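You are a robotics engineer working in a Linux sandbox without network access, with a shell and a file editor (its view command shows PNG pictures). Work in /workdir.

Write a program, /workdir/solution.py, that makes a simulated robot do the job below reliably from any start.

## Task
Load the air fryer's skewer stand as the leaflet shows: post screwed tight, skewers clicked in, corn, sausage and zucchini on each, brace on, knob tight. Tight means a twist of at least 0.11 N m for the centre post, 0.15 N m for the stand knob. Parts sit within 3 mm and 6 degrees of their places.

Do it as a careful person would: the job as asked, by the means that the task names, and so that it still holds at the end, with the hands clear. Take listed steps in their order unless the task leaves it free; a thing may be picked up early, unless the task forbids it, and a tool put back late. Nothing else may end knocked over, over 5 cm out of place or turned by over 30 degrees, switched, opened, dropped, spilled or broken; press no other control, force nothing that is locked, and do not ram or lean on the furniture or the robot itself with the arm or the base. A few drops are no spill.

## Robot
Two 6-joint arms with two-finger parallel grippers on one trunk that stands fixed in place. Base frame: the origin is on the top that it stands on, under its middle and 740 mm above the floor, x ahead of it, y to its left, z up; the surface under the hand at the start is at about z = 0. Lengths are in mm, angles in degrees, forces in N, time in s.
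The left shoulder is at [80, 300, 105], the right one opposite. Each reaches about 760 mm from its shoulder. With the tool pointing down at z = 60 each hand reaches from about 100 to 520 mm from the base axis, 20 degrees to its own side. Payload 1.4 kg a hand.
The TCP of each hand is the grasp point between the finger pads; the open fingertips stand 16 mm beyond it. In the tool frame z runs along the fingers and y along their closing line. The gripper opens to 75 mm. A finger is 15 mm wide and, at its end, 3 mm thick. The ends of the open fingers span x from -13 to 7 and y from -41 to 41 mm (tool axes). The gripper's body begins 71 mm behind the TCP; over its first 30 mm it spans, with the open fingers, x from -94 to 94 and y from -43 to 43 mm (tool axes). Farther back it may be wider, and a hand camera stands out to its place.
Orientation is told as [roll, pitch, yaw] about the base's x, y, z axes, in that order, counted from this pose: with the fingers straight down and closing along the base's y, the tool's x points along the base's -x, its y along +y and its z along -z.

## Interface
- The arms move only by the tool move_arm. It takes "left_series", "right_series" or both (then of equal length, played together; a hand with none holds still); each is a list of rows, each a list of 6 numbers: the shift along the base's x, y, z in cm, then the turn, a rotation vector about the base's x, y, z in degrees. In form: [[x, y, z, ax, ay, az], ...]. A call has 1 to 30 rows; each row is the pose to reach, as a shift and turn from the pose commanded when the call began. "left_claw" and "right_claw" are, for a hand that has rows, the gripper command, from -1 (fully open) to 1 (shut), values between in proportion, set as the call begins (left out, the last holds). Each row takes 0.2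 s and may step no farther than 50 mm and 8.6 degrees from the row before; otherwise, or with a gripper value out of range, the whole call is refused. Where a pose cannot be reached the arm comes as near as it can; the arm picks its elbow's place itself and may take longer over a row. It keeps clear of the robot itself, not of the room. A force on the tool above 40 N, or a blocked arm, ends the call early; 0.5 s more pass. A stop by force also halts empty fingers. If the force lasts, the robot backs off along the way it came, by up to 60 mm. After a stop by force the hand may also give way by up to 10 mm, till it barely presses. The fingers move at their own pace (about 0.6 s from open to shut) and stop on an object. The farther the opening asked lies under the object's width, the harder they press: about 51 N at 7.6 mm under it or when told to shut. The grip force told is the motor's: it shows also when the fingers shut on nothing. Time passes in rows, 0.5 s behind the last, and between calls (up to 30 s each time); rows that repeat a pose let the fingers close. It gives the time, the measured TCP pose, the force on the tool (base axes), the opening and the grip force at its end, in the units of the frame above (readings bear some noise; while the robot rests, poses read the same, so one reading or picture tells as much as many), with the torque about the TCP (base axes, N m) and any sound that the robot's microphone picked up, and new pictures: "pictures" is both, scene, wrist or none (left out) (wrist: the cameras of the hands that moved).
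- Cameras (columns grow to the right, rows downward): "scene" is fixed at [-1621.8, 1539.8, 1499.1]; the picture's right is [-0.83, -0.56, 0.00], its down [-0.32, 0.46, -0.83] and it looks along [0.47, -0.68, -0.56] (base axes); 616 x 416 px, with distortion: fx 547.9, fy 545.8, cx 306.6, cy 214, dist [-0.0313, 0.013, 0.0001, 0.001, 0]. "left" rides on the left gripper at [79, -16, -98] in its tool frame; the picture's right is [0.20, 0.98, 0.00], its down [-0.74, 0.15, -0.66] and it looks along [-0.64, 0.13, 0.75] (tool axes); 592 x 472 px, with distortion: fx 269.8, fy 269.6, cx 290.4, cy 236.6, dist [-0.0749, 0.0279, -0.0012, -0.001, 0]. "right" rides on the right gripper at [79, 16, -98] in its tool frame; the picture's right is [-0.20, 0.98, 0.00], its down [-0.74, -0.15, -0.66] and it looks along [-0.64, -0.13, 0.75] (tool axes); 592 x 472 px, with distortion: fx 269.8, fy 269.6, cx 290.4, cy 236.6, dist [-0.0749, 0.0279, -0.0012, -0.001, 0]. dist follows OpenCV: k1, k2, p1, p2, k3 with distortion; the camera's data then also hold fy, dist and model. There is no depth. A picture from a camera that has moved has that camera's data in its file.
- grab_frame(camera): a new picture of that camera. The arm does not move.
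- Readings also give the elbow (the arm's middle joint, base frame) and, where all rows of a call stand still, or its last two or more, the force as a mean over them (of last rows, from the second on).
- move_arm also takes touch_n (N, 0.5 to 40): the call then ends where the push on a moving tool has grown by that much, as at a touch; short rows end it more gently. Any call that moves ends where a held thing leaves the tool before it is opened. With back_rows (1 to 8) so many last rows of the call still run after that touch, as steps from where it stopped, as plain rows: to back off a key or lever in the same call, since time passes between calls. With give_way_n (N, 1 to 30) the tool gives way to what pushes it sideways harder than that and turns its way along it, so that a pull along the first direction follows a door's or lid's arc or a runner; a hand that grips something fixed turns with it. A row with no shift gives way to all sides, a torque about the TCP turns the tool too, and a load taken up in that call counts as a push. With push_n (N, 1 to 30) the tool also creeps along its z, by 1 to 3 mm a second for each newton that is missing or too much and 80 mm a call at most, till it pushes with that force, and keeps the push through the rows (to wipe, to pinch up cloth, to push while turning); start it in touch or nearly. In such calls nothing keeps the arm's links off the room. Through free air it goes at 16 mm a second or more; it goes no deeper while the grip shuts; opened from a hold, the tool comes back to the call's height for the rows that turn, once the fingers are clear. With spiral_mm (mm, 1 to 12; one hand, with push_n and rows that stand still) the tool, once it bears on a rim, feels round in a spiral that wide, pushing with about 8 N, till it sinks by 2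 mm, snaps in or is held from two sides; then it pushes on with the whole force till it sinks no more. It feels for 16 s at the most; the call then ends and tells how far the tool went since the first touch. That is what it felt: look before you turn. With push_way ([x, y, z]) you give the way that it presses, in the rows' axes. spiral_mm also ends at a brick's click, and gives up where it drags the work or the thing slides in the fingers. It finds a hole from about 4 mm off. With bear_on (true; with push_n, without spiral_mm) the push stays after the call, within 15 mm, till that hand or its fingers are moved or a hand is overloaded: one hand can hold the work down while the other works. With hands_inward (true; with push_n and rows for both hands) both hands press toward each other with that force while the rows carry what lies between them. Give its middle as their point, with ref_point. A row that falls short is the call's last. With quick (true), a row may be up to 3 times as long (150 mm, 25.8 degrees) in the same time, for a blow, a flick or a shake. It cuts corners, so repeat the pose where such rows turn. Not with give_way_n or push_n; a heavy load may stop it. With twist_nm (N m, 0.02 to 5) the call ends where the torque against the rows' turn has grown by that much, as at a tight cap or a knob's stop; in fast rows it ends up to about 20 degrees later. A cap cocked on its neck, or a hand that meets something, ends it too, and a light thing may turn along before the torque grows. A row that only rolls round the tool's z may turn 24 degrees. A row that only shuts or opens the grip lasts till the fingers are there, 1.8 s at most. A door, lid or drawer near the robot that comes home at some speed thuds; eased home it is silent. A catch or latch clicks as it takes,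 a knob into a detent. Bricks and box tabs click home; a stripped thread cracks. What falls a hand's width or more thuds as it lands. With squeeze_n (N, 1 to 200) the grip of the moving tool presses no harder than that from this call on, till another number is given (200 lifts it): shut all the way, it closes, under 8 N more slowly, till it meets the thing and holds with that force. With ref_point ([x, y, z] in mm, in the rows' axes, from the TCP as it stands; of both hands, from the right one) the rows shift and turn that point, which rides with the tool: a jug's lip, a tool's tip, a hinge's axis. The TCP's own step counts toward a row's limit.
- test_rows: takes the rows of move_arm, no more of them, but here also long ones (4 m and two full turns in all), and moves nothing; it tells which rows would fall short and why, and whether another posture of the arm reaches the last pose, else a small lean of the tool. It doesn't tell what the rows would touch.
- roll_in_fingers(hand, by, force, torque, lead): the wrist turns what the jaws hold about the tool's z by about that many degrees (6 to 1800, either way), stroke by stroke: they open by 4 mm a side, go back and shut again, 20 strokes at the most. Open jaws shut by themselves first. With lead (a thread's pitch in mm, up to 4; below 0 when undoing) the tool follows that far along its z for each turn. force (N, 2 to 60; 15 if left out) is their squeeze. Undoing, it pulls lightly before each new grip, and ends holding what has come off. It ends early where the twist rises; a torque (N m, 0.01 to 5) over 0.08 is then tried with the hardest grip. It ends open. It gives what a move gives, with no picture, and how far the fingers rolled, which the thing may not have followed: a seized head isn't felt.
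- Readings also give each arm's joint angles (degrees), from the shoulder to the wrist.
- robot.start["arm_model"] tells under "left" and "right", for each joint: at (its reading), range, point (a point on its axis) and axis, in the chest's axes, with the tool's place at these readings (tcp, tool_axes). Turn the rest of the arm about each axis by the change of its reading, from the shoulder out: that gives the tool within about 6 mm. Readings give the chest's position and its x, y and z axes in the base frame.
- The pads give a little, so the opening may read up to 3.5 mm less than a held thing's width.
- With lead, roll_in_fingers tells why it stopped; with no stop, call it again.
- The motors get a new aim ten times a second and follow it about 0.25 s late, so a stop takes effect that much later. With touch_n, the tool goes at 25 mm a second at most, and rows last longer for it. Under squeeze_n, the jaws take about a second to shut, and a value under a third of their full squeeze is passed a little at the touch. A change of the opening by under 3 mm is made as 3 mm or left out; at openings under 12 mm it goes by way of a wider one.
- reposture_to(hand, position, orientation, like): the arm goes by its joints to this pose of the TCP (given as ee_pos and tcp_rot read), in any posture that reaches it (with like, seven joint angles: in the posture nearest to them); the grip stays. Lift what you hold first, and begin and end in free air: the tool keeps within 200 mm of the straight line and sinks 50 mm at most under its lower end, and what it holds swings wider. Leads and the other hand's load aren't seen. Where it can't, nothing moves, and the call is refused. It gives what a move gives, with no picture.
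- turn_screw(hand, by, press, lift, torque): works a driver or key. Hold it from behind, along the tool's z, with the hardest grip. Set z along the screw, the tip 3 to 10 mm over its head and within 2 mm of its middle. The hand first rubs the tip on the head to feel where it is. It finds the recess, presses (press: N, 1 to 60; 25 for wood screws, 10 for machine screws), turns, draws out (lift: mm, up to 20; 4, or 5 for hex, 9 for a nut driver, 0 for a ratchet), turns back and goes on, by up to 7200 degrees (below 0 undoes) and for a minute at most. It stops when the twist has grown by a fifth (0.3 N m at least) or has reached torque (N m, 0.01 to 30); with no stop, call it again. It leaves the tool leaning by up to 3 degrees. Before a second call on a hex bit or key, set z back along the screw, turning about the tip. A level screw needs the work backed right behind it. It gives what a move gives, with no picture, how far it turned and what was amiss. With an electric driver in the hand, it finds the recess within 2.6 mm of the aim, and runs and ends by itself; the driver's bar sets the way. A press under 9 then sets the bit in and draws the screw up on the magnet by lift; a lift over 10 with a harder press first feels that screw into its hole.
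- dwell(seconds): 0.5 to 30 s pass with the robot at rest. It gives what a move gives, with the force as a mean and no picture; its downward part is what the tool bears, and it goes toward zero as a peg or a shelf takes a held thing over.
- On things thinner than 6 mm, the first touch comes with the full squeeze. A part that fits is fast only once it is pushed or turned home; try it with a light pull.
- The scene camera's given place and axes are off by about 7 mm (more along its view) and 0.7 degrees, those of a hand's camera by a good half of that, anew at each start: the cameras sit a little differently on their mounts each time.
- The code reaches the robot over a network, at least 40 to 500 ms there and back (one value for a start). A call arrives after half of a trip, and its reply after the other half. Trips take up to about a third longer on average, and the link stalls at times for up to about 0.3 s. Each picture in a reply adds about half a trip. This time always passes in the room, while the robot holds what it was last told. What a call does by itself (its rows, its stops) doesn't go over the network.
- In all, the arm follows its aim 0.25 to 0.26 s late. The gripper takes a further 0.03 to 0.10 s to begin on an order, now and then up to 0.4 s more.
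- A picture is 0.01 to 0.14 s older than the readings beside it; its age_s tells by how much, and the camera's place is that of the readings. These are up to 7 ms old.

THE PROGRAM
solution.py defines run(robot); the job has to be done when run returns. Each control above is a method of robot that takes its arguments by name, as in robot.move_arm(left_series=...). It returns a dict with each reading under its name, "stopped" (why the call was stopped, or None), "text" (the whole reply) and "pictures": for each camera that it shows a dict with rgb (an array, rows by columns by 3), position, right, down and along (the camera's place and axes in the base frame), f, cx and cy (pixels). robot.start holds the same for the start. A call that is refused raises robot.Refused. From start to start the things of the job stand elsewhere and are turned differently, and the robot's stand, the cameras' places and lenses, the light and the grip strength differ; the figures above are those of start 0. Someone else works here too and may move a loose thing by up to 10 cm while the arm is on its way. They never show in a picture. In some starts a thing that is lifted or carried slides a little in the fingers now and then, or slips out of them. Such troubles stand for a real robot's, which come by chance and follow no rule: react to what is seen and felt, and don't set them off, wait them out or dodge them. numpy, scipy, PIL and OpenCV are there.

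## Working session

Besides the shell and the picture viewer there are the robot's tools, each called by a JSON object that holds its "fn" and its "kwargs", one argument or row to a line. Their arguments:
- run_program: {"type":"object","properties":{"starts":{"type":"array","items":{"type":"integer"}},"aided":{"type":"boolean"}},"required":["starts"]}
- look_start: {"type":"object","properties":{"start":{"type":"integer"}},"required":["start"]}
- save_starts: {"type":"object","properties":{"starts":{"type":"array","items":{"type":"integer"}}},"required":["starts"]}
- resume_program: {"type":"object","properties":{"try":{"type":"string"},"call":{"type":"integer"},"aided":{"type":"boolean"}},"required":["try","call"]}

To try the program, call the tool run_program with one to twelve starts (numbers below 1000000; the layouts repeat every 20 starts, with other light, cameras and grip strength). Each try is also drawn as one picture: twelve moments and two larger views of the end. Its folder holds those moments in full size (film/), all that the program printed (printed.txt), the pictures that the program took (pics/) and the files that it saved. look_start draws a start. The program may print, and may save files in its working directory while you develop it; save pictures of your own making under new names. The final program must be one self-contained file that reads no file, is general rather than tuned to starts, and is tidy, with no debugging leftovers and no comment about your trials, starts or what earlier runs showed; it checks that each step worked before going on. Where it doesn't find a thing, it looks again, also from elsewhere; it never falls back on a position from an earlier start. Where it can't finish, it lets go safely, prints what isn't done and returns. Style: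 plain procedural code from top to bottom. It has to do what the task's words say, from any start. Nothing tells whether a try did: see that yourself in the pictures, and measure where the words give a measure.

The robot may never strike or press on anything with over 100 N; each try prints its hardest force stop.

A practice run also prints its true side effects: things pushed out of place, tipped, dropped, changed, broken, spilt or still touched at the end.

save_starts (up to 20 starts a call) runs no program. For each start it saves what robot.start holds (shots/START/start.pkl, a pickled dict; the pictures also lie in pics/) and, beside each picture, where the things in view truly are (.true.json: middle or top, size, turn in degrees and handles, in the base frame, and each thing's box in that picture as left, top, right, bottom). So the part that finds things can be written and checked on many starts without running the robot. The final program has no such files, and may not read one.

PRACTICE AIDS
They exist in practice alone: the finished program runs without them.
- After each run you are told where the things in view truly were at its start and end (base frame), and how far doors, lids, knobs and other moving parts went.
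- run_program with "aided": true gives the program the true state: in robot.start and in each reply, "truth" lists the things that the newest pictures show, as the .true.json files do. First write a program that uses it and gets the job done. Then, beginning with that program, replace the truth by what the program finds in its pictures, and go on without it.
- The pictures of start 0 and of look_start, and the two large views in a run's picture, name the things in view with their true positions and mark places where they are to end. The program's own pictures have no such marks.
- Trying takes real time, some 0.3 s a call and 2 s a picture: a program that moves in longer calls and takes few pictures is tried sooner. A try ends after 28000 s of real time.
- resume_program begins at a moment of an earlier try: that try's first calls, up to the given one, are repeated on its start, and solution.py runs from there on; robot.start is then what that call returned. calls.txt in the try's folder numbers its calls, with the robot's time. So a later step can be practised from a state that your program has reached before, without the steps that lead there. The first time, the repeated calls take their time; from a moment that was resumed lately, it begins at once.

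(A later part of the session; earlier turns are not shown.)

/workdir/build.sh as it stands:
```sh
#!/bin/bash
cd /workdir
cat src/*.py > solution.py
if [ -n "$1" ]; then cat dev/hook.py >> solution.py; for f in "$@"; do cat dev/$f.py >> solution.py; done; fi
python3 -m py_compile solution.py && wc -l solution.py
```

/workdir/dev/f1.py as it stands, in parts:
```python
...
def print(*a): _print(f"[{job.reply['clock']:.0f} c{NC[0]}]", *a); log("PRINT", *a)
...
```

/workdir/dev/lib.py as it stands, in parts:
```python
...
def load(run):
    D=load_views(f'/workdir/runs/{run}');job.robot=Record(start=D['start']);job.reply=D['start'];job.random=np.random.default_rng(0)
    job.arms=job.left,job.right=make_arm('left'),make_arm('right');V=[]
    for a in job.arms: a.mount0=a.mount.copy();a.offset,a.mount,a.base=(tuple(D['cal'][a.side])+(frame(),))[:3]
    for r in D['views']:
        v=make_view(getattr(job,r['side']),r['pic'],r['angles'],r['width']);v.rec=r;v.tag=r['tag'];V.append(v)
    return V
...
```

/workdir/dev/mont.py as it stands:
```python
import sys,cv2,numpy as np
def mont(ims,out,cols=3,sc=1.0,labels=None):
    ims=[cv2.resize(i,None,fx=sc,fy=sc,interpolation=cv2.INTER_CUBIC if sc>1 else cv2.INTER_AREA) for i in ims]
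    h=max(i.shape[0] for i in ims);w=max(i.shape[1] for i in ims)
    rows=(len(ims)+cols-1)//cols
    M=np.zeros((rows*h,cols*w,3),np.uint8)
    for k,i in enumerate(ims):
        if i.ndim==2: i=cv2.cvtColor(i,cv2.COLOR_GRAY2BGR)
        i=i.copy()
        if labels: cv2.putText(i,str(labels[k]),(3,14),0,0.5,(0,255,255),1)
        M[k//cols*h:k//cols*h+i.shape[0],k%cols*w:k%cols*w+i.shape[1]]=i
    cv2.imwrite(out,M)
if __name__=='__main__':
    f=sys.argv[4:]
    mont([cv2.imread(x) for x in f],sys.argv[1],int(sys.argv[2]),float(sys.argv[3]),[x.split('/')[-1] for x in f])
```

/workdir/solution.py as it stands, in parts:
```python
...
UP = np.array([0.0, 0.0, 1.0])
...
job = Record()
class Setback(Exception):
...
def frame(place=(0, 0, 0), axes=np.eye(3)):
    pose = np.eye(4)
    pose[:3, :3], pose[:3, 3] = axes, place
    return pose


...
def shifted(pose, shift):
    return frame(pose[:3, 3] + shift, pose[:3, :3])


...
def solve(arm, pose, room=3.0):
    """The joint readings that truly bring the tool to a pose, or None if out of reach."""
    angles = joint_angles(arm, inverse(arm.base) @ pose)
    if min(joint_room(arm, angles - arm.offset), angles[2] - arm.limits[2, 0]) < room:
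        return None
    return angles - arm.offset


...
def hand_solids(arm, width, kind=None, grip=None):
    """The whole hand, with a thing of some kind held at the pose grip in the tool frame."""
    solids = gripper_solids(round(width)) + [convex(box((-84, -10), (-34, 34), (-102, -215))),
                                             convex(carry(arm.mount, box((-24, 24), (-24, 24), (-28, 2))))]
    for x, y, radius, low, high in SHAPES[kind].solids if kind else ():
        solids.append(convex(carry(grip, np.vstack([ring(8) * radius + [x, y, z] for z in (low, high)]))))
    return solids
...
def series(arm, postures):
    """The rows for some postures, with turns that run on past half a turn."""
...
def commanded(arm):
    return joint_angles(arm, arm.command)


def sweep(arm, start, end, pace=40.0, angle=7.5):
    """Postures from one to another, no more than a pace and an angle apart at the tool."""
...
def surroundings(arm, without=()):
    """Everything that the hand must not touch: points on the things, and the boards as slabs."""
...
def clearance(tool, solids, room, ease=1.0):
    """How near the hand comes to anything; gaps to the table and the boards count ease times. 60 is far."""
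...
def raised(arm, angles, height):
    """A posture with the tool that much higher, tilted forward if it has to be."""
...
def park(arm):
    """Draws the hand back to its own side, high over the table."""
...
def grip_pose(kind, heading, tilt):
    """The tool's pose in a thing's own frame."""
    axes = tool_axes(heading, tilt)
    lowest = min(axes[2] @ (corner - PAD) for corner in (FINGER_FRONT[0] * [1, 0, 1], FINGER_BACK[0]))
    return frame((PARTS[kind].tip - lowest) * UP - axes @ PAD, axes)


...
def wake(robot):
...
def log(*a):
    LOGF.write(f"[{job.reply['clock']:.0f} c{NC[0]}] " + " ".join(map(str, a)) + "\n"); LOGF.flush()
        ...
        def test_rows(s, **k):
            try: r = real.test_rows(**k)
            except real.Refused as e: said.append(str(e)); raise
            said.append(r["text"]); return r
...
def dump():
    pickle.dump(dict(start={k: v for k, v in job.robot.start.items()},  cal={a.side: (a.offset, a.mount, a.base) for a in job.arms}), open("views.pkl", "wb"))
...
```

```bash
cd /workdir && cat runs/026_start118/printed.txt | cut -c1-200; awk '{c=$2; gsub(/[c\]]/,"",c); if (c+0>=590 && c+0<=765) print}' runs/026_start118/log.txt | grep -v -E "found" | cut -c1-330 | head -50
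```

```text
corn: INJECTED drop at hover
corn: INJECTED drop at carry
sausage: no hand can get to the sausage
sausage: no hand can get to the sausage
sausage: no hand can get to the sausage
sausage: no hand can get to the sausage
sausage: no hand can get to the sausage
sausage: no hand can get to the sausage
GAVE UP the sausage could not be mounted
zucchini: INJECTED drop at lift
zucchini: INJECTED drop at lift
zucchini: the zucchini is not home
brace: INJECTED drop at hover
The skewer stand is loaded.
[1566 c590] down [-0.48 -0.   -0.8  -0.13 -0.31 -0.18] dq [-0.09  0.51  0.13 -0.37 -0.25 -0.19] F [-0.2, -0.1, 0.4] T [-0.07, -0.06, -0.04] w 31.6 g 3.6
[1572 c593] inspect sausage 0.64 0.43 1.21 [316.1   63.33  50.73] lean 0.2 h -2.0 | true [317.  66.  57.] z 48.0 tilt 0 yaw -105.0
[1575 c595]   not allowed 22 [55.58 29.49 65.02 64.69 96.12 14.12] [ 17.89 -15.66 148.96  61.28 100.34 -32.77] right hand would fall short: row 18, 19, 20, 21, 22 (row 18: the arm would meet the robot's body; short by 4.0 mm and 0.0 degrees; no clear posture reaches the last pose from here; it does with the tool turned by [-2.0,
[1575 c596]   not allowed 37 [54.82 30.24 63.88 64.56 95.69 15.94] [-64.92 -15.49 149.25  61.32  79.23  31.4 ] right hand would fall short: row 17, 18, 19 (row 17: the arm would meet the robot's body; short by 6.0 mm and 3.0 degrees; no clear posture reaches the last pose from here; it does with the tool turned by [2.0, 14.0, 5.
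[1575 c597]   not allowed 23 [55.38 29.44 64.79 64.62 95.96 14.2 ] [  6.4  -24.9  150.28  60.68  95.21 -35.36] right hand would fall short: row 20, 21, 22, 23 (row 20: the arm would meet the robot's body; short by 10.0 mm and 1.0 degrees; no clear posture reaches the last pose from here; it does with the tool turned by [1.0, 15.
[1575 c598]   not allowed 22 [55.47 29.64 64.86 64.67 96.07 14.32] [ 12.23 -12.93 147.18  61.15  99.07 -28.56] right hand would fall short: row 22 (row 22: the arm would meet the robot's body; short by 45.0 mm and 0.0 degrees; no clear posture reaches the last pose from here; it does with the tool turned by [0.0, 15.0, -3.0] deg
[1575 c599]   not allowed 24 [55.15 30.05 64.37 64.63 95.91 14.98] [ -9.87  -6.11 142.22  61.54  93.44 -11.47] right hand would fall short: row 22, 23, 24 (row 22: the arm would meet the robot's body; short by 11.0 mm and 1.0 degrees; no clear posture reaches the last pose from here; it does with the tool turned by [-1.0, 30.0, 
[1575 c600]   not allowed 22 [55.37 29.77 64.72 64.65 96.03 14.5 ] [  6.64 -10.63 145.59  61.16  97.74 -24.32] right hand would fall short: row 22 (row 22: the arm would meet the robot's body; short by 41.0 mm and 0.0 degrees; no clear posture reaches the last pose from here; it does with the tool turned by [3.0, 14.0, -3.0] deg
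[1575 c601]   not allowed 23 [55.2  29.97 64.49 64.64 95.95 14.83] [ -4.4   -7.23 143.08  61.4   94.91 -15.76] right hand would fall short: row 21, 22, 23 (row 21: the arm would meet the robot's body; short by 11.0 mm and 1.0 degrees; no clear posture reaches the last pose from here; it does with the tool turned by [-6.0, 29.0, 
[1575 c602]   not allowed 23 [55.25 29.64 64.59 64.59 95.91 14.59] [ -2.69 -20.9  148.18  59.81  93.61 -24.54] right hand would fall short: row 20, 21, 22, 23 (row 20: the arm would meet the robot's body; short by 17.0 mm and 2.0 degrees; no clear posture reaches the last pose from here; it does with the tool turned by [14.0, 6.
[1575 c603]   not allowed 23 [55.3  29.54 64.7  64.6  95.93 14.4 ] [  1.88 -22.71 149.16  60.17  94.43 -29.92] right hand would fall short: row 23 (row 23: the arm would meet the robot's body; short by 45.0 mm and 0.0 degrees; no clear posture reaches the last pose from here; it does with the tool turned by [3.0, 15.0, -2.0] deg
[1575 c604]   not allowed 24 [55.17 29.72 64.52 64.58 95.89 14.76] [ -7.29 -19.47 147.37  59.57  92.77 -19.2 ] right hand would fall short: row 20, 21, 22, 23, 24 (row 20: the arm would meet the robot's body; short by 12.0 mm and 1.0 degrees; no clear posture reaches the last pose from here; it does with the tool turned by [16.0
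[1575 c605]   not allowed 23 [55.29 29.88 64.59 64.64 95.99 14.67] [  1.1   -8.74 144.21  61.27  96.35 -20.05] right hand would fall short: row 20, 21, 22, 23 (row 20: the arm would meet the robot's body; short by 8.0 mm and 1.0 degrees; no clear posture reaches the last pose from here; it does with the tool turned by [-11.0, 28
[1575 c606]   not allowed 25 [55.08 30.11 64.29 64.62 95.88 15.11] [-15.33  -5.35 141.64  61.65  91.94  -7.18] right hand would fall short: row 22, 23, 24, 25 (row 22: the arm would meet the robot's body; short by 11.0 mm and 2.0 degrees; no clear posture reaches the last pose from here; it does with the tool turned by [-17.0, 2
[1575 c607]   not allowed 34 [54.86 30.03 63.99 64.55 95.76 16.01] [-53.39 -24.8  150.48  60.76  84.3   34.1 ] right hand would fall short: row 15, 16, 17 (row 15: the arm would meet the robot's body; short by 7.0 mm and 2.0 degrees; no clear posture reaches the last pose from here; it does with the tool turned by [-1.0, 15.0, 2
[1625 c623] side stand dish 0.72 [265.47  66.04   0.53] lean 0.1 h -1.6 | true [266.  68.   9.] z 0.0 tilt 0 yaw -90.0
[1625 c623] inspect sausage 0.39 0.0 3.29 [242.84 111.36  51.53] lean 0.4 h -1.1 | true [317.  66.  57.] z 48.0 tilt 0 yaw -105.0
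[1737 c673]   SURVEY dish 0.0 [266.3   65.75   0.61] lean 0 | true [266.  66.   9.] z 0.0 tilt 0 yaw -90.0
[1737 c673]   SURVEY skewer board 0.0 [280.19 276.73  -0.05] lean 0 
[1737 c673]   SURVEY leaflet 0.0 [437.98  51.36   0.06] lean 0 
[1737 c673]   SURVEY vegetable board 0.0 [ 268.94 -215.58   -0.02] lean 0 
[1737 c673]   SURVEY sausage 0.57 [ 140. -337.    0.] lean 0 | true [ 142. -335.    9.] z 0.0 tilt 0 yaw 67.0
[1737 c673]   SURVEY zucchini 0.76 [ 248. -234.   10.] lean 0 | true [ 248. -233.   19.] z 10.0 tilt 0 yaw -82.0
[1737 c673]   SURVEY zucchini 0.75 [118. -86.   0.] lean 0 | true [119. -84.   9.] z 0.0 tilt 0 yaw 177.0
[1737 c673]   SURVEY zucchini 0.67 [355.92 -96.66   8.13] lean 24 | true [357. -93.  17.] z -1.0 tilt 25 yaw -167.0
[1737 c673]   SURVEY brace 0.68 [226.65 393.67   6.79] lean 7 | true [221. 382.  15.] z -1.0 tilt 8 yaw 145.0
[1737 c673]   SURVEY knob 0.81 [246. 213.  10.] lean 0 | true [247. 213.  19.] z 10.0 tilt 0 yaw 92.0
[1737 c673]   TRUE sausage [ 142. -335.    9.] dish frame [-116. -403.    6.] z [0.0, 18.0] tilt 0
[1737 c673]   TRUE sausage [ 273. -141.   19.] dish frame [  11. -207.   17.] z [10.0, 28.0] tilt 0
[1737 c673]   TRUE sausage [317.  65.  57.] dish frame [51. -0. 56.] z [48.0, 66.0] tilt 0
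[1762 c677]   not allowed 21 [-31.93 -24.7   97.71  79.61  90.64  -1.97] [ 17.89 -15.66 148.96  61.28 100.34 -32.77] right hand would fall short: row 18, 19, 20, 21 (row 18: the arm would meet the robot's body; short by 9.0 mm and 4.0 degrees; no clear posture reaches the last pose from here; it does with the tool turned by [-2.
[1762 c678]   not allowed 19 [-36.79 -24.67  97.89  79.59  89.32   2.03] [-64.92 -15.49 149.25  61.32  79.23  31.4 ] right hand would fall short: row 16, 17, 18, 19 (row 16: the arm would meet the robot's body; short by 13.0 mm and 5.0 degrees; no clear posture reaches the last pose from here; it does with the tool turned by [2.
[1762 c679]   not allowed 19 [-32.37 -25.16  97.99  79.49  90.35  -2.33] [  6.4  -24.9  150.28  60.68  95.21 -35.36] right hand would fall short: row 16, 17, 18, 19 (row 16: the arm would meet the robot's body; short by 9.0 mm and 4.0 degrees; no clear posture reaches the last pose from here; it does with the tool turned by [1.0
[1762 c680]   not allowed 20 [-32.26 -24.54  97.61  79.6   90.56  -1.72] [ 12.23 -12.93 147.18  61.15  99.07 -28.56] right hand would fall short: row 20 (row 20: the arm would meet the robot's body; short by 46.0 mm and 1.0 degrees; no clear posture reaches the last pose from here; it does with the tool turned by [0.0, 15.0, -3.
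[1762 c681]   not allowed 17 [-33.39 -24.05  97.56  79.56  90.24  -0.75] [ -9.87  -6.11 142.22  61.54  93.44 -11.47] right hand would fall short: row 15, 16, 17 (row 15: the arm would meet the robot's body; short by 13.0 mm and 3.0 degrees; no clear posture reaches the last pose from here; it does with the tool turned by [-1.0, 
[1762 c682]   not allowed 19 [-32.5  -24.39  97.6   79.58  90.49  -1.5 ] [  6.64 -10.63 145.59  61.16  97.74 -24.32] right hand would fall short: row 19 (row 19: the arm would meet the robot's body; short by 42.0 mm and 0.0 degrees; no clear posture reaches the last pose from here; it does with the tool turned by [3.0, 14.0, -3.
[1762 c683]   not allowed 19 [-33.1  -24.15  97.53  79.57  90.33  -1.  ] [ -4.4   -7.23 143.08  61.4   94.91 -15.76] right hand would fall short: row 16, 17, 18, 19 (row 16: the arm would meet the robot's body; short by 11.0 mm and 3.0 degrees; no clear posture reaches the last pose from here; it does with the tool turned by [-6
[1762 c684]   not allowed 17 [-32.87 -24.91  97.96  79.42  90.26  -1.66] [ -2.69 -20.9  148.18  59.81  93.61 -24.54] right hand would fall short: row 14, 15, 16, 17 (row 14: the arm would meet the robot's body; short by 4.0 mm and 1.0 degrees; no clear posture reaches the last pose from here; it does with the tool turned by [14.
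[1762 c685]   not allowed 18 [-32.58 -25.03  98.02  79.44  90.31  -2.03] [  1.88 -22.71 149.16  60.17  94.43 -29.92] right hand would fall short: row 17, 18 (row 17: the arm would meet the robot's body; short by 3.0 mm and 1.0 degrees; no clear posture reaches the last pose from here; it does with the tool turned by [3.0, 15.0, 
[1762 c686]   not allowed 19 [-32.76 -24.25  97.6   79.57  90.42  -1.27] [  1.1   -8.74 144.21  61.27  96.35 -20.05] right hand would fall short: row 16, 17, 18, 19 (row 16: the arm would meet the robot's body; short by 6.0 mm and 2.0 degrees; no clear posture reaches the last pose from here; it does with the tool turned by [-11
[1762 c687]   not allowed 17 [-33.11 -24.81  98.02  79.38  90.21  -1.34] [ -7.29 -19.47 147.37  59.57  92.77 -19.2 ] right hand would fall short: row 14, 15, 16, 17 (row 14: the arm would meet the robot's body; short by 18.0 mm and 5.0 degrees; no clear posture reaches the last pose from here; it does with the tool turned by [16
[1762 c688]   not allowed 10 [-32.48 -23.   100.05  79.13  90.27  -0.94] [-15.33  -5.35 141.64  61.65  91.94  -7.18] right hand would fall short: row 8, 9, 10 (row 8: the arm would meet the robot's body; short by 16.0 mm and 4.0 degrees; no clear posture reaches the last pose from here; it does with the tool turned by [-17.0, 24
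[1762 c689]   not allowed 17 [-36.2  -25.16  98.21  79.46  89.61   2.42] [-53.39 -24.8  150.48  60.76  84.3   34.1 ] right hand would fall short: row 14, 15, 16, 17 (row 14: the arm would meet the robot's body; short by 11.0 mm and 3.0 degrees; no clear posture reaches the last pose from here; it does with the tool turned by [-1
[1803 c702] side stand dish 0.71 [265.26  65.8    0.74] lean 0.1 h -1.6 | true [266.  66.   9.] z 0.0 tilt 0 yaw -90.0
[1803 c702] inspect sausage 0.43 0.0 3.29 [242.41 111.45  51.28] lean 0.4 h -1.0 | true [317.  65.  57.] z 48.0 tilt 0 yaw -105.0
[1928 c759]   SURVEY dish 0.0 [266.52  66.09   0.33] lean 0 | true [267.  66.   9.] z 0.0 tilt 0 yaw -90.0
[1928 c759]   SURVEY skewer board 0.0 [280.19 276.73  -0.05] lean 0 
[1928 c759]   SURVEY leaflet 0.0 [438.49  49.76   0.03] lean 0 
[1928 c759]   SURVEY vegetable board 0.0 [ 269.14 -215.97    0.08] lean 0 
[1928 c759]   SURVEY sausage 0.7 [ 272. -142.   10.] lean 0 | true [ 274. -141.   19.] z 10.0 tilt 0 yaw 53.0
```

View /workdir/runs/026_start118/film.png

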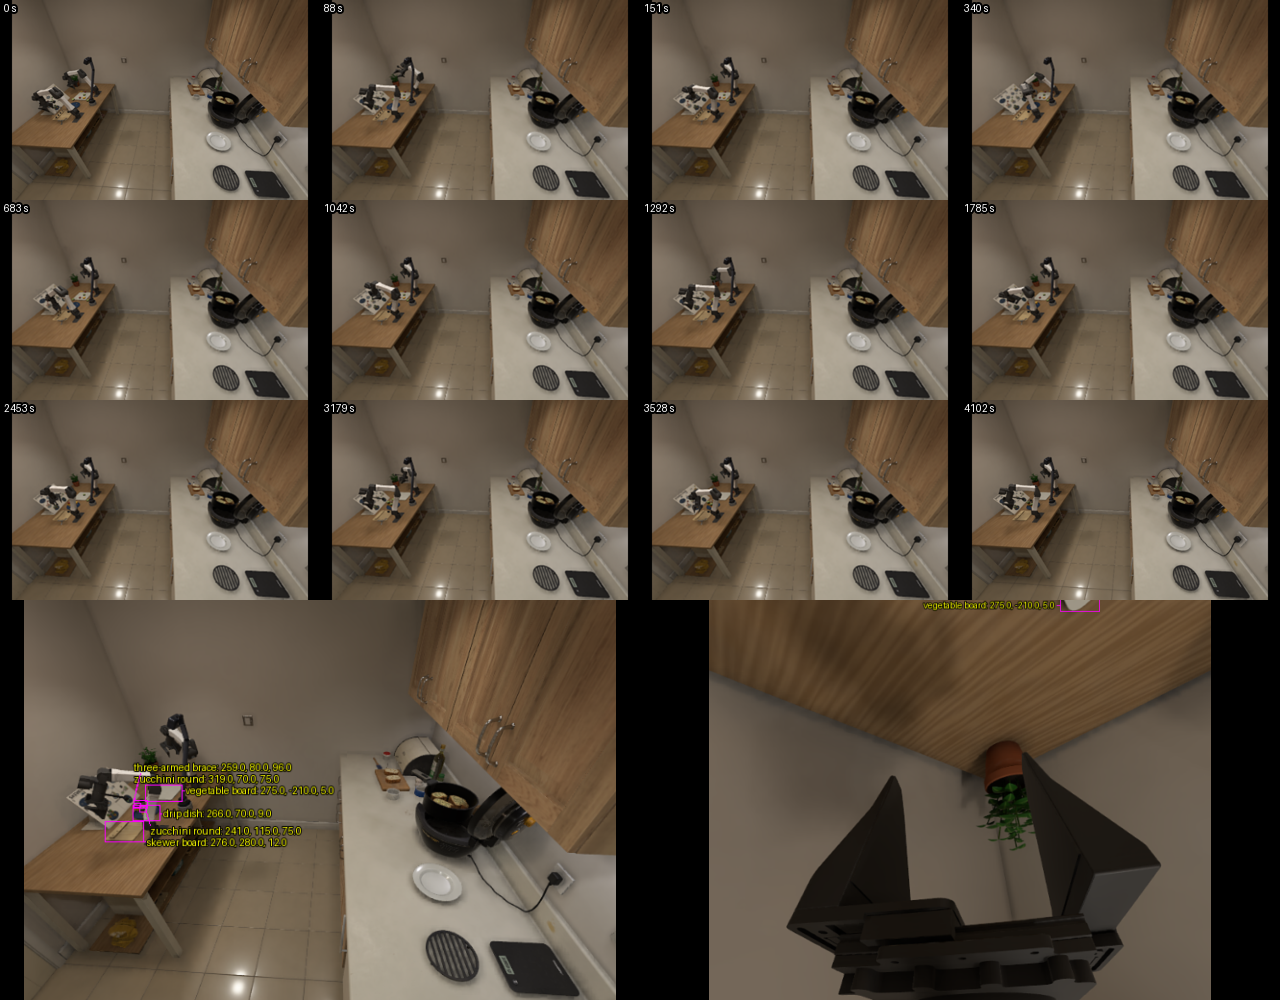

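```bash
cd /workdir && grep -E "SURVEY (saus|zuc|corn|veg)" runs/026_start118/log.txt | head -64 | cut -c1-150; cat dev/moved.py | head -30
```

```text
[186 c84]   SURVEY vegetable board 0.0 [ 268.2  -214.46    0.04] lean 0 
[186 c84]   SURVEY corn 0.78 [ 202. -141.   10.] lean 0 | true [ 202. -140.   19.] z 10.0 tilt 0 yaw -84.0
[186 c84]   SURVEY corn 0.72 [ 201. -383.    0.] lean 0 | true [ 200. -379.    9.] z 0.0 tilt 0 yaw 88.0
[186 c84]   SURVEY corn 0.67 [ 348.07 -338.92    7.52] lean 20 | true [ 346. -340.   16.] z -1.0 tilt 20 yaw -79.0
[186 c84]   SURVEY sausage 0.59 [ 276. -326.   10.] lean 0 | true [ 275. -324.   19.] z 10.0 tilt 0 yaw -148.0
[186 c84]   SURVEY sausage 0.58 [ 140. -335.    0.] lean 0 | true [ 139. -334.    9.] z 0.0 tilt 0 yaw 67.0
[186 c84]   SURVEY zucchini 0.77 [ 246. -234.   10.] lean 0 | true [ 245. -232.   19.] z 10.0 tilt 0 yaw -82.0
[186 c84]   SURVEY zucchini 0.74 [117. -84.   0.] lean 0 | true [117. -83.   9.] z 0.0 tilt 0 yaw 177.0
[186 c84]   SURVEY zucchini 0.69 [355.92 -96.66   8.13] lean 24 | true [355. -93.  17.] z -1.0 tilt 25 yaw -167.0
[267 c117]   SURVEY vegetable board 0.0 [ 268.95 -215.44    0.05] lean 0 
[267 c117]   SURVEY corn 0.78 [ 203. -142.   10.] lean 0 | true [ 202. -141.   19.] z 10.0 tilt 0 yaw -84.0
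[267 c117]   SURVEY corn 0.72 [ 202. -383.    0.] lean 0 | true [ 200. -380.    9.] z 0.0 tilt 0 yaw 88.0
[267 c117]   SURVEY corn 0.68 [ 349.07 -339.92    7.52] lean 20 | true [ 346. -340.   16.] z -1.0 tilt 20 yaw -79.0
[267 c117]   SURVEY sausage 0.6 [ 277. -327.   10.] lean 0 | true [ 276. -325.   19.] z 10.0 tilt 0 yaw -148.0
[267 c117]   SURVEY sausage 0.57 [ 141. -336.    0.] lean 0 | true [ 139. -334.    9.] z 0.0 tilt 0 yaw 67.0
[267 c117]   SURVEY zucchini 0.77 [ 247. -235.   10.] lean 0 | true [ 246. -233.   19.] z 10.0 tilt 0 yaw -82.0
[267 c117]   SURVEY zucchini 0.75 [118. -85.   0.] lean 0 | true [118. -83.   9.] z 0.0 tilt 0 yaw 177.0
[267 c117]   SURVEY zucchini 0.69 [355.92 -96.66   8.13] lean 24 | true [356. -94.  17.] z -1.0 tilt 25 yaw -167.0
[1070 c408]   SURVEY vegetable board 0.0 [ 268.95 -215.26    0.04] lean 0 
[1070 c408]   SURVEY corn 0.78 [ 203. -142.   10.] lean 0 | true [ 204. -141.   19.] z 10.0 tilt 0 yaw -84.0
[1070 c408]   SURVEY corn 0.65 [ 349.07 -340.92    7.52] lean 20 | true [ 349. -340.   16.] z -1.0 tilt 20 yaw -79.0
[1070 c408]   SURVEY sausage 0.73 [ 272. -143.   10.] lean 0 | true [ 273. -141.   19.] z 10.0 tilt 0 yaw 53.0
[1070 c408]   SURVEY sausage 0.6 [ 278. -327.   10.] lean 0 | true [ 278. -324.   19.] z 10.0 tilt 0 yaw -148.0
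[1070 c408]   SURVEY sausage 0.58 [ 140. -337.    0.] lean 0 | true [ 142. -334.    9.] z 0.0 tilt 0 yaw 67.0
[1070 c408]   SURVEY zucchini 0.75 [ 247. -235.   10.] lean 0 | true [ 248. -232.   19.] z 10.0 tilt 0 yaw -82.0
[1070 c408]   SURVEY zucchini 0.75 [119. -86.   0.] lean 0 | true [119. -84.   9.] z 0.0 tilt 0 yaw 177.0
[1070 c408]   SURVEY zucchini 0.67 [355.92 -97.66   8.13] lean 24 | true [357. -93.  17.] z -1.0 tilt 25 yaw -167.0
[1358 c522]   SURVEY vegetable board 0.0 [ 268.99 -215.43    0.01] lean 0 
[1358 c522]   SURVEY corn 0.75 [ 354. -150.   10.] lean 0 | true [ 351. -147.   19.] z 10.0 tilt 0 yaw -23.0
[1358 c522]   SURVEY sausage 0.62 [ 278. -327.   10.] lean 0 | true [ 273. -323.   19.] z 10.0 tilt 0 yaw -148.0
[1358 c522]   SURVEY sausage 0.55 [ 140. -337.    0.] lean 0 | true [ 136. -331.    9.] z 0.0 tilt 0 yaw 67.0
[1358 c522]   SURVEY zucchini 0.76 [ 247. -235.   10.] lean 0 | true [ 244. -231.   19.] z 10.0 tilt 0 yaw -82.0
[1358 c522]   SURVEY zucchini 0.75 [118. -85.   0.] lean 0 | true [117. -80.   9.] z 0.0 tilt 0 yaw 177.0
[1358 c522]   SURVEY zucchini 0.68 [355.92 -97.66   8.13] lean 24 | true [355. -93.  17.] z -1.0 tilt 25 yaw -167.0
[1737 c673]   SURVEY vegetable board 0.0 [ 268.94 -215.58   -0.02] lean 0 
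[1737 c673]   SURVEY sausage 0.57 [ 140. -337.    0.] lean 0 | true [ 142. -335.    9.] z 0.0 tilt 0 yaw 67.0
[1737 c673]   SURVEY zucchini 0.76 [ 248. -234.   10.] lean 0 | true [ 248. -233.   19.] z 10.0 tilt 0 yaw -82.0
[1737 c673]   SURVEY zucchini 0.75 [118. -86.   0.] lean 0 | true [119. -84.   9.] z 0.0 tilt 0 yaw 177.0
[1737 c673]   SURVEY zucchini 0.67 [355.92 -96.66   8.13] lean 24 | true [357. -93.  17.] z -1.0 tilt 25 yaw -167.0
[1928 c759]   SURVEY vegetable board 0.0 [ 269.14 -215.97    0.08] lean 0 
[1928 c759]   SURVEY sausage 0.7 [ 272. -142.   10.] lean 0 | true [ 274. -141.   19.] z 10.0 tilt 0 yaw 53.0
[1928 c759]   SURVEY sausage 0.57 [ 140. -337.    0.] lean 0 | true [ 144. -335.    9.] z 0.0 tilt 0 yaw 67.0
[1928 c759]   SURVEY zucchini 0.76 [ 247. -234.   10.] lean 0 | true [ 249. -233.   19.] z 10.0 tilt 0 yaw -82.0
[1928 c759]   SURVEY zucchini 0.75 [118. -85.   0.] lean 0 | true [120. -84.   9.] z 0.0 tilt 0 yaw 177.0
[1928 c759]   SURVEY zucchini 0.66 [356.92 -96.66   8.13] lean 24 | true [358. -93.  17.] z -1.0 tilt 25 yaw -167.0
[2215 c878]   SURVEY vegetable board 0.0 [ 268.98 -214.87    0.03] lean 0 
[2215 c878]   SURVEY sausage 0.57 [ 140. -337.    0.] lean 0 | true [ 133. -334.    9.] z 0.0 tilt 0 yaw 67.0
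[2215 c878]   SURVEY zucchini 0.76 [ 247. -235.   10.] lean 0 | true [ 241. -233.   19.] z 10.0 tilt 0 yaw -82.0
[2215 c878]   SURVEY zucchini 0.74 [118. -85.   0.] lean 0 | true [115. -83.   9.] z 0.0 tilt 0 yaw 177.0
[2215 c878]   SURVEY zucchini 0.68 [355.92 -98.22   9.39] lean 28 | true [352. -95.  17.] z -1.0 tilt 25 yaw -167.0
[2404 c965]   SURVEY vegetable board 0.0 [ 268.95 -215.64    0.03] lean 0 
[2404 c965]   SURVEY sausage 0.58 [ 140. -337.    0.] lean 0 | true [ 134. -331.    9.] z 0.0 tilt 0 yaw 67.0
[2404 c965]   SURVEY zucchini 0.75 [ 248. -234.   10.] lean 0 | true [ 242. -231.   19.] z 10.0 tilt 0 yaw -82.0
[2404 c965]   SURVEY zucchini 0.75 [118. -86.   0.] lean 0 | true [115. -80.   9.] z 0.0 tilt 0 yaw 177.0
[2404 c965]   SURVEY zucchini 0.68 [355.91 -96.66   8.13] lean 24 | true [353. -93.  17.] z -1.0 tilt 25 yaw -167.0
[2609 c1058]   SURVEY vegetable board 0.0 [ 269.11 -215.61    0.09] lean 0 
[2609 c1058]   SURVEY sausage 0.59 [ 141. -337.    0.] lean 0 | true [ 143. -334.    9.] z 0.0 tilt 0 yaw 67.0
[2609 c1058]   SURVEY zucchini 0.76 [ 247. -234.   10.] lean 0 | true [ 249. -232.   19.] z 10.0 tilt 0 yaw -82.0
[2609 c1058]   SURVEY zucchini 0.73 [118. -85.   0.] lean 0 | true [119. -84.   9.] z 0.0 tilt 0 yaw 177.0
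[2609 c1058]   SURVEY zucchini 0.66 [355.92 -95.66   8.13] lean 24 | true [357. -92.  17.] z -1.0 tilt 25 yaw -167.0
[2939 c1193]   SURVEY vegetable board 0.0 [ 269.16 -215.46    0.04] lean 0 
[2939 c1193]   SURVEY sausage 0.57 [ 140. -337.    0.] lean 0 | true [ 134. -331.    9.] z 0.0 tilt 0 yaw 67.0
[2939 c1193]   SURVEY zucchini 0.76 [ 246. -235.   10.] lean 0 | true [ 240. -232.   19.] z 10.0 tilt 0 yaw -81.0
[2939 c1193]   SURVEY zucchini 0.68 [356.92 -96.66   8.13] lean 24 | true [353. -92.  17.] z -1.0 tilt 25 yaw -167.0
import sys,pickle,glob,os,numpy as np
N={'skewer':3,'corn wheel':3,'sausage piece':3,'zucchini round':3}
for d in sys.argv[1:]:
    D=pickle.load(open(d+'/views.pkl','rb'));seen={}
    if 'views' not in D:
        D['views']=[];f=open(d+'/stream.pkl','rb')
        while f.peek(1): D['views'].append(pickle.load(f))
    for v in [dict(truth=D['start']['truth'],call=0,things=[])]+D['views']:
        dish=[t['centre'] for t in v['truth'] or [] if t['name']=='drip dish']
        if dish: seen['dish']=np.array(dish[0])
        held=[k for k,p,m,h in v['things'] if h]
        for t in v['truth'] or []:
            c=np.array(t['centre'])
            if t['name']!='drip dish' and (np.linalg.norm((c-seen.get('dish',0))[:2])<75 and c[2]>30 or held and c[2]>25 and 'skewer' not in t['name'] and 'post' not in t['name']): continue
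            L=seen.setdefault(t['name'],[])
            if not any(np.linalg.norm(np.array(o[1])-c)<4 for o in L): L.append((v['call'],t['centre'],t['tilt']))
    print(d,{n:L[N.get(n,1):] for n,L in seen.items() if n!='dish' and len(L)>N.get(n,1)})
```

```bash
cd /workdir && grep -h -E "SURVEY (saus)" runs/025_start118/log.txt | head -6 | cut -c1-150; grep -E "plan right saus|seen saus|PRINT" runs/025_start118/log.txt | cut -c1-170; python3 - <<'E'
import pickle,glob,numpy as np
for d in sorted(glob.glob('runs/0*_start*')):
    n=int(d.split('start')[1])
    if n%20!=18: continue
    try: D=pickle.load(open(d+'/views.pkl','rb'))
    except Exception as e: print(d,'-'); continue
    T=D['start'].get('truth') or []
    print(d,[(t['name'][:4],t['centre']) for t in T if 'saus' in t['name'] or 'dish' in t['name']])
E
python3 - <<'E'
import pickle,glob,json,numpy as np
for f in sorted(glob.glob('/workdir/shots/*'),key=lambda s:int(s.split('/')[-1])):
    L=[]
    for j in glob.glob(f+'/pics/*.true.json'):
        T=json.load(open(j)); T=T if isinstance(T,list) else T.get('things',T)
        for t in T:
            if any(k in t['name'] for k in('corn','saus','zucc','brace','knob')):
                c=np.array(t['centre']);d=min(np.hypot(*(c[:2]-[80,s*300])) for s in(1,-1))
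                if d<110: L.append((t['name'][:4],tuple(t['centre']),round(d)))
    print(f.split('/')[-1],set(L))
E
```

```text
[184 c85]   SURVEY sausage 0.72 [ 271. -141.   10.] lean 0 | true [ 270. -141.   19.] z 10.0 tilt 0 yaw 53.0
[184 c85]   SURVEY sausage 0.59 [ 277. -326.   10.] lean 0 | true [ 274. -324.   19.] z 10.0 tilt 0 yaw -148.0
[184 c85]   SURVEY sausage 0.57 [ 140. -336.    0.] lean 0 | true [ 138. -334.    9.] z 0.0 tilt 0 yaw 67.0
[268 c117]   SURVEY sausage 0.73 [ 272. -162.   10.] lean 0 | true [ 280. -122.   19.] z 10.0 tilt 0 yaw 53.0
[268 c117]   SURVEY sausage 0.58 [ 277. -347.   10.] lean 0 | true [ 288. -305.   19.] z 10.0 tilt 0 yaw -148.0
[268 c117]   SURVEY sausage 0.57 [ 140. -355.    0.] lean 0 | true [ 152. -318.    9.] z 0.0 tilt 0 yaw 67.0
[340 c135] PRINT post: the other hand does not see the stand
[385 c152] PRINT post: the stand is not where it was
[425 c169] PRINT post: the stand is not where it was
[718 c276] PRINT post: the other hand does not see the stand
[762 c293] PRINT post: the stand is not where it was
[802 c310] PRINT post: the stand is not where it was
[1016 c404] PRINT post: no post is to be seen
[1016 c404] PRINT Stopped: the post could not be mounted. Not mounted: post, skewer, skewer, skewer, corn, corn, corn, sausage, sausage, sausage, zucchini, zucchini, zucc
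runs/017_start18 [('drip', [265.0, 69.0, 9.0]), ('saus', [277.0, -138.0, 19.0]), ('saus', [286.0, -321.0, 19.0])]
runs/025_start118 [('drip', [265.0, 69.0, 9.0]), ('saus', [286.0, -321.0, 19.0])]
runs/026_start118 []
0 set()
1 {('saus', (176.0, -340.0, 19.0), 104)}
2 set()
3 set()
4 set()
5 set()
6 set()
7 set()
8 set()
9 set()
10 {('saus', (160.0, -337.0, 9.0), 88)}
11 set()
12 set()
13 set()
14 set()
15 set()
16 set()
17 set()
18 set()
19 set()
118 set()
119 set()
120 set()
121 set()
123 set()
124 set()
126 set()
127 set()
```

```bash
cd /workdir && cat > dev/t1.py <<'E'
def run(robot):
    wake(robot)
    job.things = []
    for arm in job.arms: park(arm)
    place = np.array([140.0, -336, 0]); out = []
    for arm in job.arms[::-1]:
        around = surroundings(arm)
        for tilt in range(-50, 91, 10):
            row = ""
            for heading in range(0, 360, 10):
                goal = frame(place) @ grip_pose("sausage", heading, tilt)
                q, qa = solve(arm, goal), solve(arm, shifted(goal, 45 * UP))
                if q is None or qa is None: row += "  ."; continue
                set_open = hand_solids(arm, 47)
                gap = clearance(goal, set_open, around, 3.5)
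                hi = raised(arm, qa, 100)
                P = sweep(arm, commanded(arm), hi, 60, 15) + sweep(arm, hi, qa, 40, 10) + sweep(arm, qa, q, 10)
                try: t = robot.test_rows(**series(arm, P[::-1][::len(P) // 30 + 1][::-1]))["text"]
                except robot.Refused as e: t = "refused " + str(e)
                ok = "fall short" not in t and "refused" not in t
                row += (" OK" if gap > 0 else " ok") if ok else ("  X" if gap > 0 else "  x")
                out.append((arm.side, tilt, heading, q, gap, t))
            log(arm.side, f"{tilt:4d}", row)
    pickle.dump(out, open("out.pkl", "wb"))
E
./build.sh t1 && cp solution.py /tmp/t1_solution.py
```

```text
1931 solution.py
```

{"fn": "run_program", "kwargs": {
  "starts": [18],
  "aided": true
}}

```text
start 18: the program ran to its end; ended at 62 s after 294 calls; force stops 0; side effects: none; picture: runs/028_start18/film.png
truly, at the start (base frame, mm): drip dish middle [265.0, 69.0, 9.0], turned -90.0 degrees; corn wheel middle [208.0, -139.0, 19.0], turned -84.0 degrees; corn wheel middle [212.0, -378.0, 9.0], turned 88.0 degrees; corn wheel middle [357.0, -335.0, 16.0], turned -79.0 degrees; sausage piece middle [277.0, -138.0, 19.0], turned 53.0 degrees; sausage piece middle [286.0, -321.0, 19.0], turned -148.0 degrees; zucchini round middle [122.0, -84.0, 9.0], turned 177.0 degrees; zucchini round middle [254.0, -230.0, 19.0], turned -82.0 degrees; zucchini round middle [360.0, -88.0, 17.0], turned -167.0 degrees; three-armed brace middle [214.0, 384.0, 15.0], turned 145.0 degrees; centre post middle [329.0, 215.0, 66.0], turned -88.0 degrees; skewer middle [324.0, 347.0, 61.0], turned -88.0 degrees; skewer middle [325.0, 303.0, 61.0], turned -88.0 degrees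; skewer middle [327.0, 259.0, 61.0], turned -88.0 degrees; stand knob middle [244.0, 216.0, 19.0], turned 92.0 degrees; skewer board middle [276.0, 279.0, 12.0], turned -88.0 degrees
truly, at the end (base frame, mm): drip dish middle [265.0, 69.0, 9.0], turned -90.0 degrees; corn wheel middle [208.0, -139.0, 19.0], turned -84.0 degrees; corn wheel middle [212.0, -378.0, 9.0], turned 88.0 degrees; corn wheel middle [357.0, -335.0, 16.0], turned -79.0 degrees; sausage piece middle [286.0, -321.0, 19.0], turned -148.0 degrees; zucchini round middle [122.0, -84.0, 9.0], turned 177.0 degrees; zucchini round middle [254.0, -230.0, 19.0], turned -82.0 degrees; zucchini round middle [360.0, -88.0, 17.0], turned -167.0 degrees; three-armed brace middle [214.0, 384.0, 15.0], turned 145.0 degrees; centre post middle [329.0, 215.0, 66.0], turned -88.0 degrees; skewer middle [324.0, 347.0, 61.0], turned -88.0 degrees; skewer middle [325.0, 303.0, 61.0], turned -88.0 degrees; skewer middle [327.0, 259.0, 61.0], turned -88.0 degrees; stand knob middle [244.0, 216.0, 19.0], turned 92.0 degrees; skewer board middle [276.0, 279.0, 12.0], turned -88.0 degrees; vegetable board middle [275.0, -210.0, 5.0], turned -90.0 degrees
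```

```bash
cd /workdir && cut -d' ' -f3- runs/028_start18/log.txt; python3 - <<'E'
import pickle,numpy as np,re
np.set_printoptions(linewidth=200,suppress=True,precision=0)
O=pickle.load(open('runs/028_start18/out.pkl','rb'))
for s,t,h,q,g,x in O:
    if 'fall short' not in x: print(s,t,h,q,round(g))
import collections
print(collections.Counter((s,re.sub(r'\d+','',x.split('(')[1].split(';')[0])) for s,t,h,q,g,x in O if 'fall short' in x))
E
```

```text
right  -50  ok ok ok ok  x  x  x  x  x  x  x  x  x  x  x  x  x  .  .  x  x  x  x  x  x  x  x  x  x  x ok ok ok  .  . ok
right  -40  OK  X  X  X  X  X  X  X  x  x  x  x  x  .  .  .  .  .  .  x  x  x  x  x  X  X  X  X  X  X OK OK OK OK OK OK
right  -30   X  X  X  X  X  X  X  x  x  x  x  x  .  .  .  .  .  .  .  .  x  x  x  x  x  X  X  X  X  X  X OK OK  X  X  X
right  -20   X  X  X  X  X  X  x  x  x  x  x  x  .  .  .  .  .  .  .  .  x  x  x  x  x  X  X  X  X  X  X OK  X  X  X  X
right  -10   x  x  x  x  X  X  x  x  x  x  x  x  .  .  .  .  .  .  .  .  x  x  x  x  x  x  X  X  X  X  X  x  x  x  x  x
right    0   x  x  x  x  x  x  x  x  x  x  x  x  .  .  .  .  .  .  .  .  x  x  x  x  x  x  X  X  X  X  X  x  x  x  x  x
right   10   x  x  x  x  x  x  x  x  x  x  .  .  .  .  .  .  .  .  .  .  .  .  x  x  x  x  X  X  X  x  x  x  x  x  x  x
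right   20   x  x  x  x  x  x  x  x  .  .  .  .  .  .  .  .  .  .  .  .  .  .  .  .  x  x  x  x  x  x  x  x  x  x  x  x
right   30   x  x  x  x  x  .  .  .  .  .  .  .  .  .  .  .  .  .  .  .  .  .  .  .  .  .  .  x  x  x  x  x  x  x  x  x
right   40   .  .  .  .  .  .  .  .  .  .  .  .  .  .  .  .  .  .  .  .  .  .  .  .  .  .  .  .  .  .  .  .  .  .  .  .
right   50   .  .  .  .  .  .  .  .  .  .  .  .  .  .  .  .  .  .  .  .  .  .  .  .  .  .  .  .  .  .  .  .  .  .  .  .
right   60   .  .  .  .  .  .  .  .  .  .  .  .  .  .  .  .  .  .  .  .  .  .  .  .  .  .  .  .  .  .  .  .  .  .  .  .
right   70   .  .  .  .  .  .  .  .  .  .  .  .  .  .  .  .  .  .  .  .  .  .  .  .  .  .  .  .  .  .  .  .  .  .  .  .
right   80   .  .  .  .  .  .  .  .  .  .  .  .  .  .  .  .  .  .  .  .  .  .  .  .  .  .  .  .  .  .  .  .  .  .  .  .
right   90   .  .  .  .  .  .  .  .  .  .  .  .  .  .  .  .  .  .  .  .  .  .  .  .  .  .  .  .  .  .  .  .  .  .  .  .
left  -50   .  .  .  .  .  .  .  .  .  .  .  .  .  .  .  .  .  .  .  .  .  .  .  .  .  .  .  .  .  .  .  .  .  .  .  .
left  -40   .  .  .  .  .  .  .  .  .  .  .  .  .  .  .  .  .  .  .  .  .  .  .  .  .  .  .  .  .  .  .  .  .  .  .  .
left  -30   .  .  .  .  .  .  .  .  .  .  .  .  .  .  .  .  .  .  .  .  .  .  .  .  .  .  .  .  .  .  .  .  .  .  .  .
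left  -20   .  .  .  .  .  .  .  .  .  .  .  .  .  .  .  .  .  .  .  .  .  .  .  .  .  .  .  .  .  .  .  .  .  .  .  .
left  -10   .  .  .  .  .  .  .  .  .  .  .  .  .  .  .  .  .  .  .  .  .  .  .  .  .  .  .  .  .  .  .  .  .  .  .  .
left    0   .  .  .  .  .  .  .  .  .  .  .  .  .  .  .  .  .  .  .  .  .  .  .  .  .  .  .  .  .  .  .  .  .  .  .  .
left   10   .  .  .  .  .  .  .  .  .  .  .  .  .  .  .  .  .  .  .  .  .  .  .  .  .  .  .  .  .  .  .  .  .  .  .  .
left   20   .  .  .  .  .  .  .  .  .  .  .  .  .  .  .  .  .  .  .  .  .  .  .  .  .  .  .  .  .  .  .  .  .  .  .  .
left   30   .  .  .  .  .  .  .  .  .  .  .  .  .  .  .  .  .  .  .  .  .  .  .  .  .  .  .  .  .  .  .  .  .  .  .  .
left   40   .  .  .  .  .  .  .  .  .  .  .  .  .  .  .  .  .  .  .  .  .  .  .  .  .  .  .  .  .  .  .  .  .  .  .  .
left   50   .  .  .  .  .  .  .  .  .  .  .  .  .  .  .  .  .  .  .  .  .  .  .  .  .  x  x  x  x  x  x  x  .  .  .  .
left   60   .  .  .  .  .  .  .  .  .  .  .  .  .  .  .  .  .  .  .  .  .  .  .  x  x  x  x  x  x  x  x  x  x  .  .  .
left   70   .  .  .  .  .  .  .  .  .  .  .  .  .  .  .  .  .  .  .  .  .  .  x  x  x  x  x  x  x  x  x  x  x  x  .  .
left   80   .  .  .  .  .  .  .  .  .  .  .  .  .  .  .  .  .  .  .  .  .  .  x  x  x  x  x  x  x  x  x  x  x  x  x  .
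left   90   .  .  .  .  .  .  .  .  .  .  .  .  .  .  .  .  .  .  .  .  .  x  x  x  x  x  x  x  x  x  x  x  x  x  x  .
right -50 0 [ -8.  28. 128.  74.  97.  -5.] -42
right -50 10 [ -2.  27. 129.  73.  99.  -8.] -42
right -50 20 [  5.  26. 131.  72. 102. -10.] -42
right -50 30 [ 11.  25. 133.  71. 104. -12.] -42
right -50 300 [-48.  27. 129.  73.  81.   8.] -42
right -50 310 [-41.  28. 128.  74.  83.   6.] -42
right -50 320 [-34.  28. 127.  75.  86.   4.] -42
right -50 350 [-15.  28. 127.  75.  94.  -3.] -42
right -40 0 [ -9.  17. 132.  70.  96.  -7.] 15
right -40 300 [-47.  16. 134.  69.  81.  10.] 15
right -40 310 [-40.  17. 132.  70.  84.   7.] 15
right -40 320 [-34.  18. 131.  71.  86.   5.] 15
right -40 330 [-28.  18. 131.  71.  89.   2.] 15
right -40 340 [-22.  18. 131.  71.  91.  -1.] 15
right -40 350 [-15.  18. 131.  71.  93.  -4.] 15
right -30 310 [-39.   6. 137.  66.  85.   9.] 10
right -30 320 [-34.   7. 136.  67.  87.   6.] 11
right -20 310 [-38.  -5. 142.  63.  86.  11.] 7
Counter({('right', "row : the arm would meet the robot's body"): 214, ('left', 'row : the arm would meet the other arm'): 56})
```

```bash
cd /workdir && cat dev/col1.py | head -40; grep -h -E "inspect (corn|saus|zuc)" runs/026_*/log.txt | awk '$6==0.0' | cut -c1-150 | awk '$5>0.45' | head -20
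```

```text
import sys; sys.path.insert(0,'dev')
exec(open('dev/lib.py').read())
for d in sys.argv[1:]:
    run=os.path.basename(d); V=load(run)
    first=[k for k,v in enumerate(V) if any(t[0]=='corn' for t in v.rec['things'])]
    if not first: continue
    k=min(first[0]+11,len(V)-1); S=V[:k]
    T=truths(S); scene(V[k])
    wood={}
    for a in job.arms:
        ch=np.vstack([-np.diff(np.log(v.colour[::8,::8]+6),axis=2).reshape(-1,2) for v in S[:14] if v.arm is a])
        wood[a.side]=np.median(ch[np.abs(ch.sum(1)-0.65)<0.3],axis=0)
    out={}
    for t in job.things:
        if t.kind in FOODS:
            c=middle_of(t)[:3,3]; tr=min([x for x in T if x.kind in FOODS],key=lambda x:np.linalg.norm(x.centre-c))
            if np.linalg.norm(tr.centre-c)>12: continue
            tones=[]
            for v in best_views(S,c):
                p=cloud_of([t]); p=c+(p-c)*0.85
                px=project(v,p); ok=in_picture(v,px)&(sample(hand_mask(v),px[None])[0]<.5)
                col=sample(v.colour,px[None])[0][ok]
                tones.append(TABLE_HUE-np.diff(np.log(col+6),axis=1)-wood[v.arm.side])
            m=np.median(np.vstack(tones),axis=0)
            out.setdefault(tr.kind,[]).append(f"{np.degrees(np.arctan2(m[1],m[0])):.0f}/{np.hypot(*m):.2f}")
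    print(run,wood['left'],wood['right'],{k[0]:' '.join(v) for k,v in sorted(out.items())})
[2818 c1141] inspect zucchini 0.48 0.0 1.63 [241.35 114.68  65.88] lean 0.4 h -2.1 | true [318.  66.  75.] z 66.0 tilt 0 yaw 147.0
[3133 c1262] inspect zucchini 0.46 0.0 -4.9 [238.01  24.88  58.71] lean 0.5 h -1.7 | true [317.  67.  75.] z 66.0 tilt 0 yaw 147.0
[955 c393] inspect corn 0.68 0.0 0.02 [369.6  -11.03  30.24] lean 0.2 h 2.8 | true [369. -12.  39.] z 30.0 tilt 0 yaw -131.0
[1191 c495] inspect corn 0.65 0.0 -0.21 [288.83  31.07  30.39] lean 0.4 h 2.8 | true [289.  31.  39.] z 30.0 tilt 0 yaw -11.0
```

```bash
cd /workdir && python3 dev/mont.py /tmp/m.png 3 0.7 runs/026_start119/s0393_inspect.jpg runs/026_start119/s0495_inspect.jpg runs/026_start118/s1141_inspect.jpg 2>&1 | tail -1; ls /tmp/m.png
```

```text
/tmp/m.png
```

View /tmp/m.png

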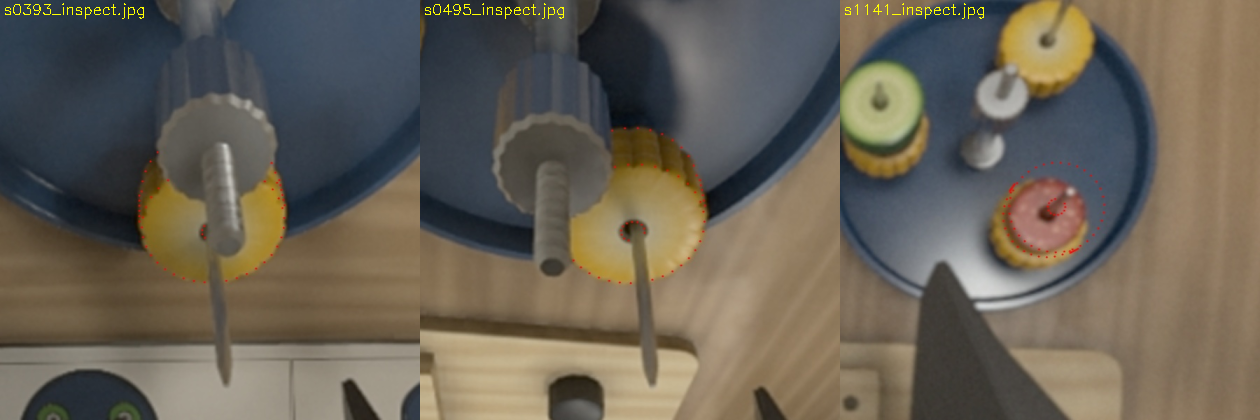

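```bash
cd /workdir && dev/L 026_start118 1125 1160 200
```

```text
[2818 c1141] inspect zucchini 0.48 0.0 1.63 [241.35 114.68 65.88] lean 0.4 h -2.1 | true [318. 66. 75.] z 66.0 tilt 0 yaw 147.0
```

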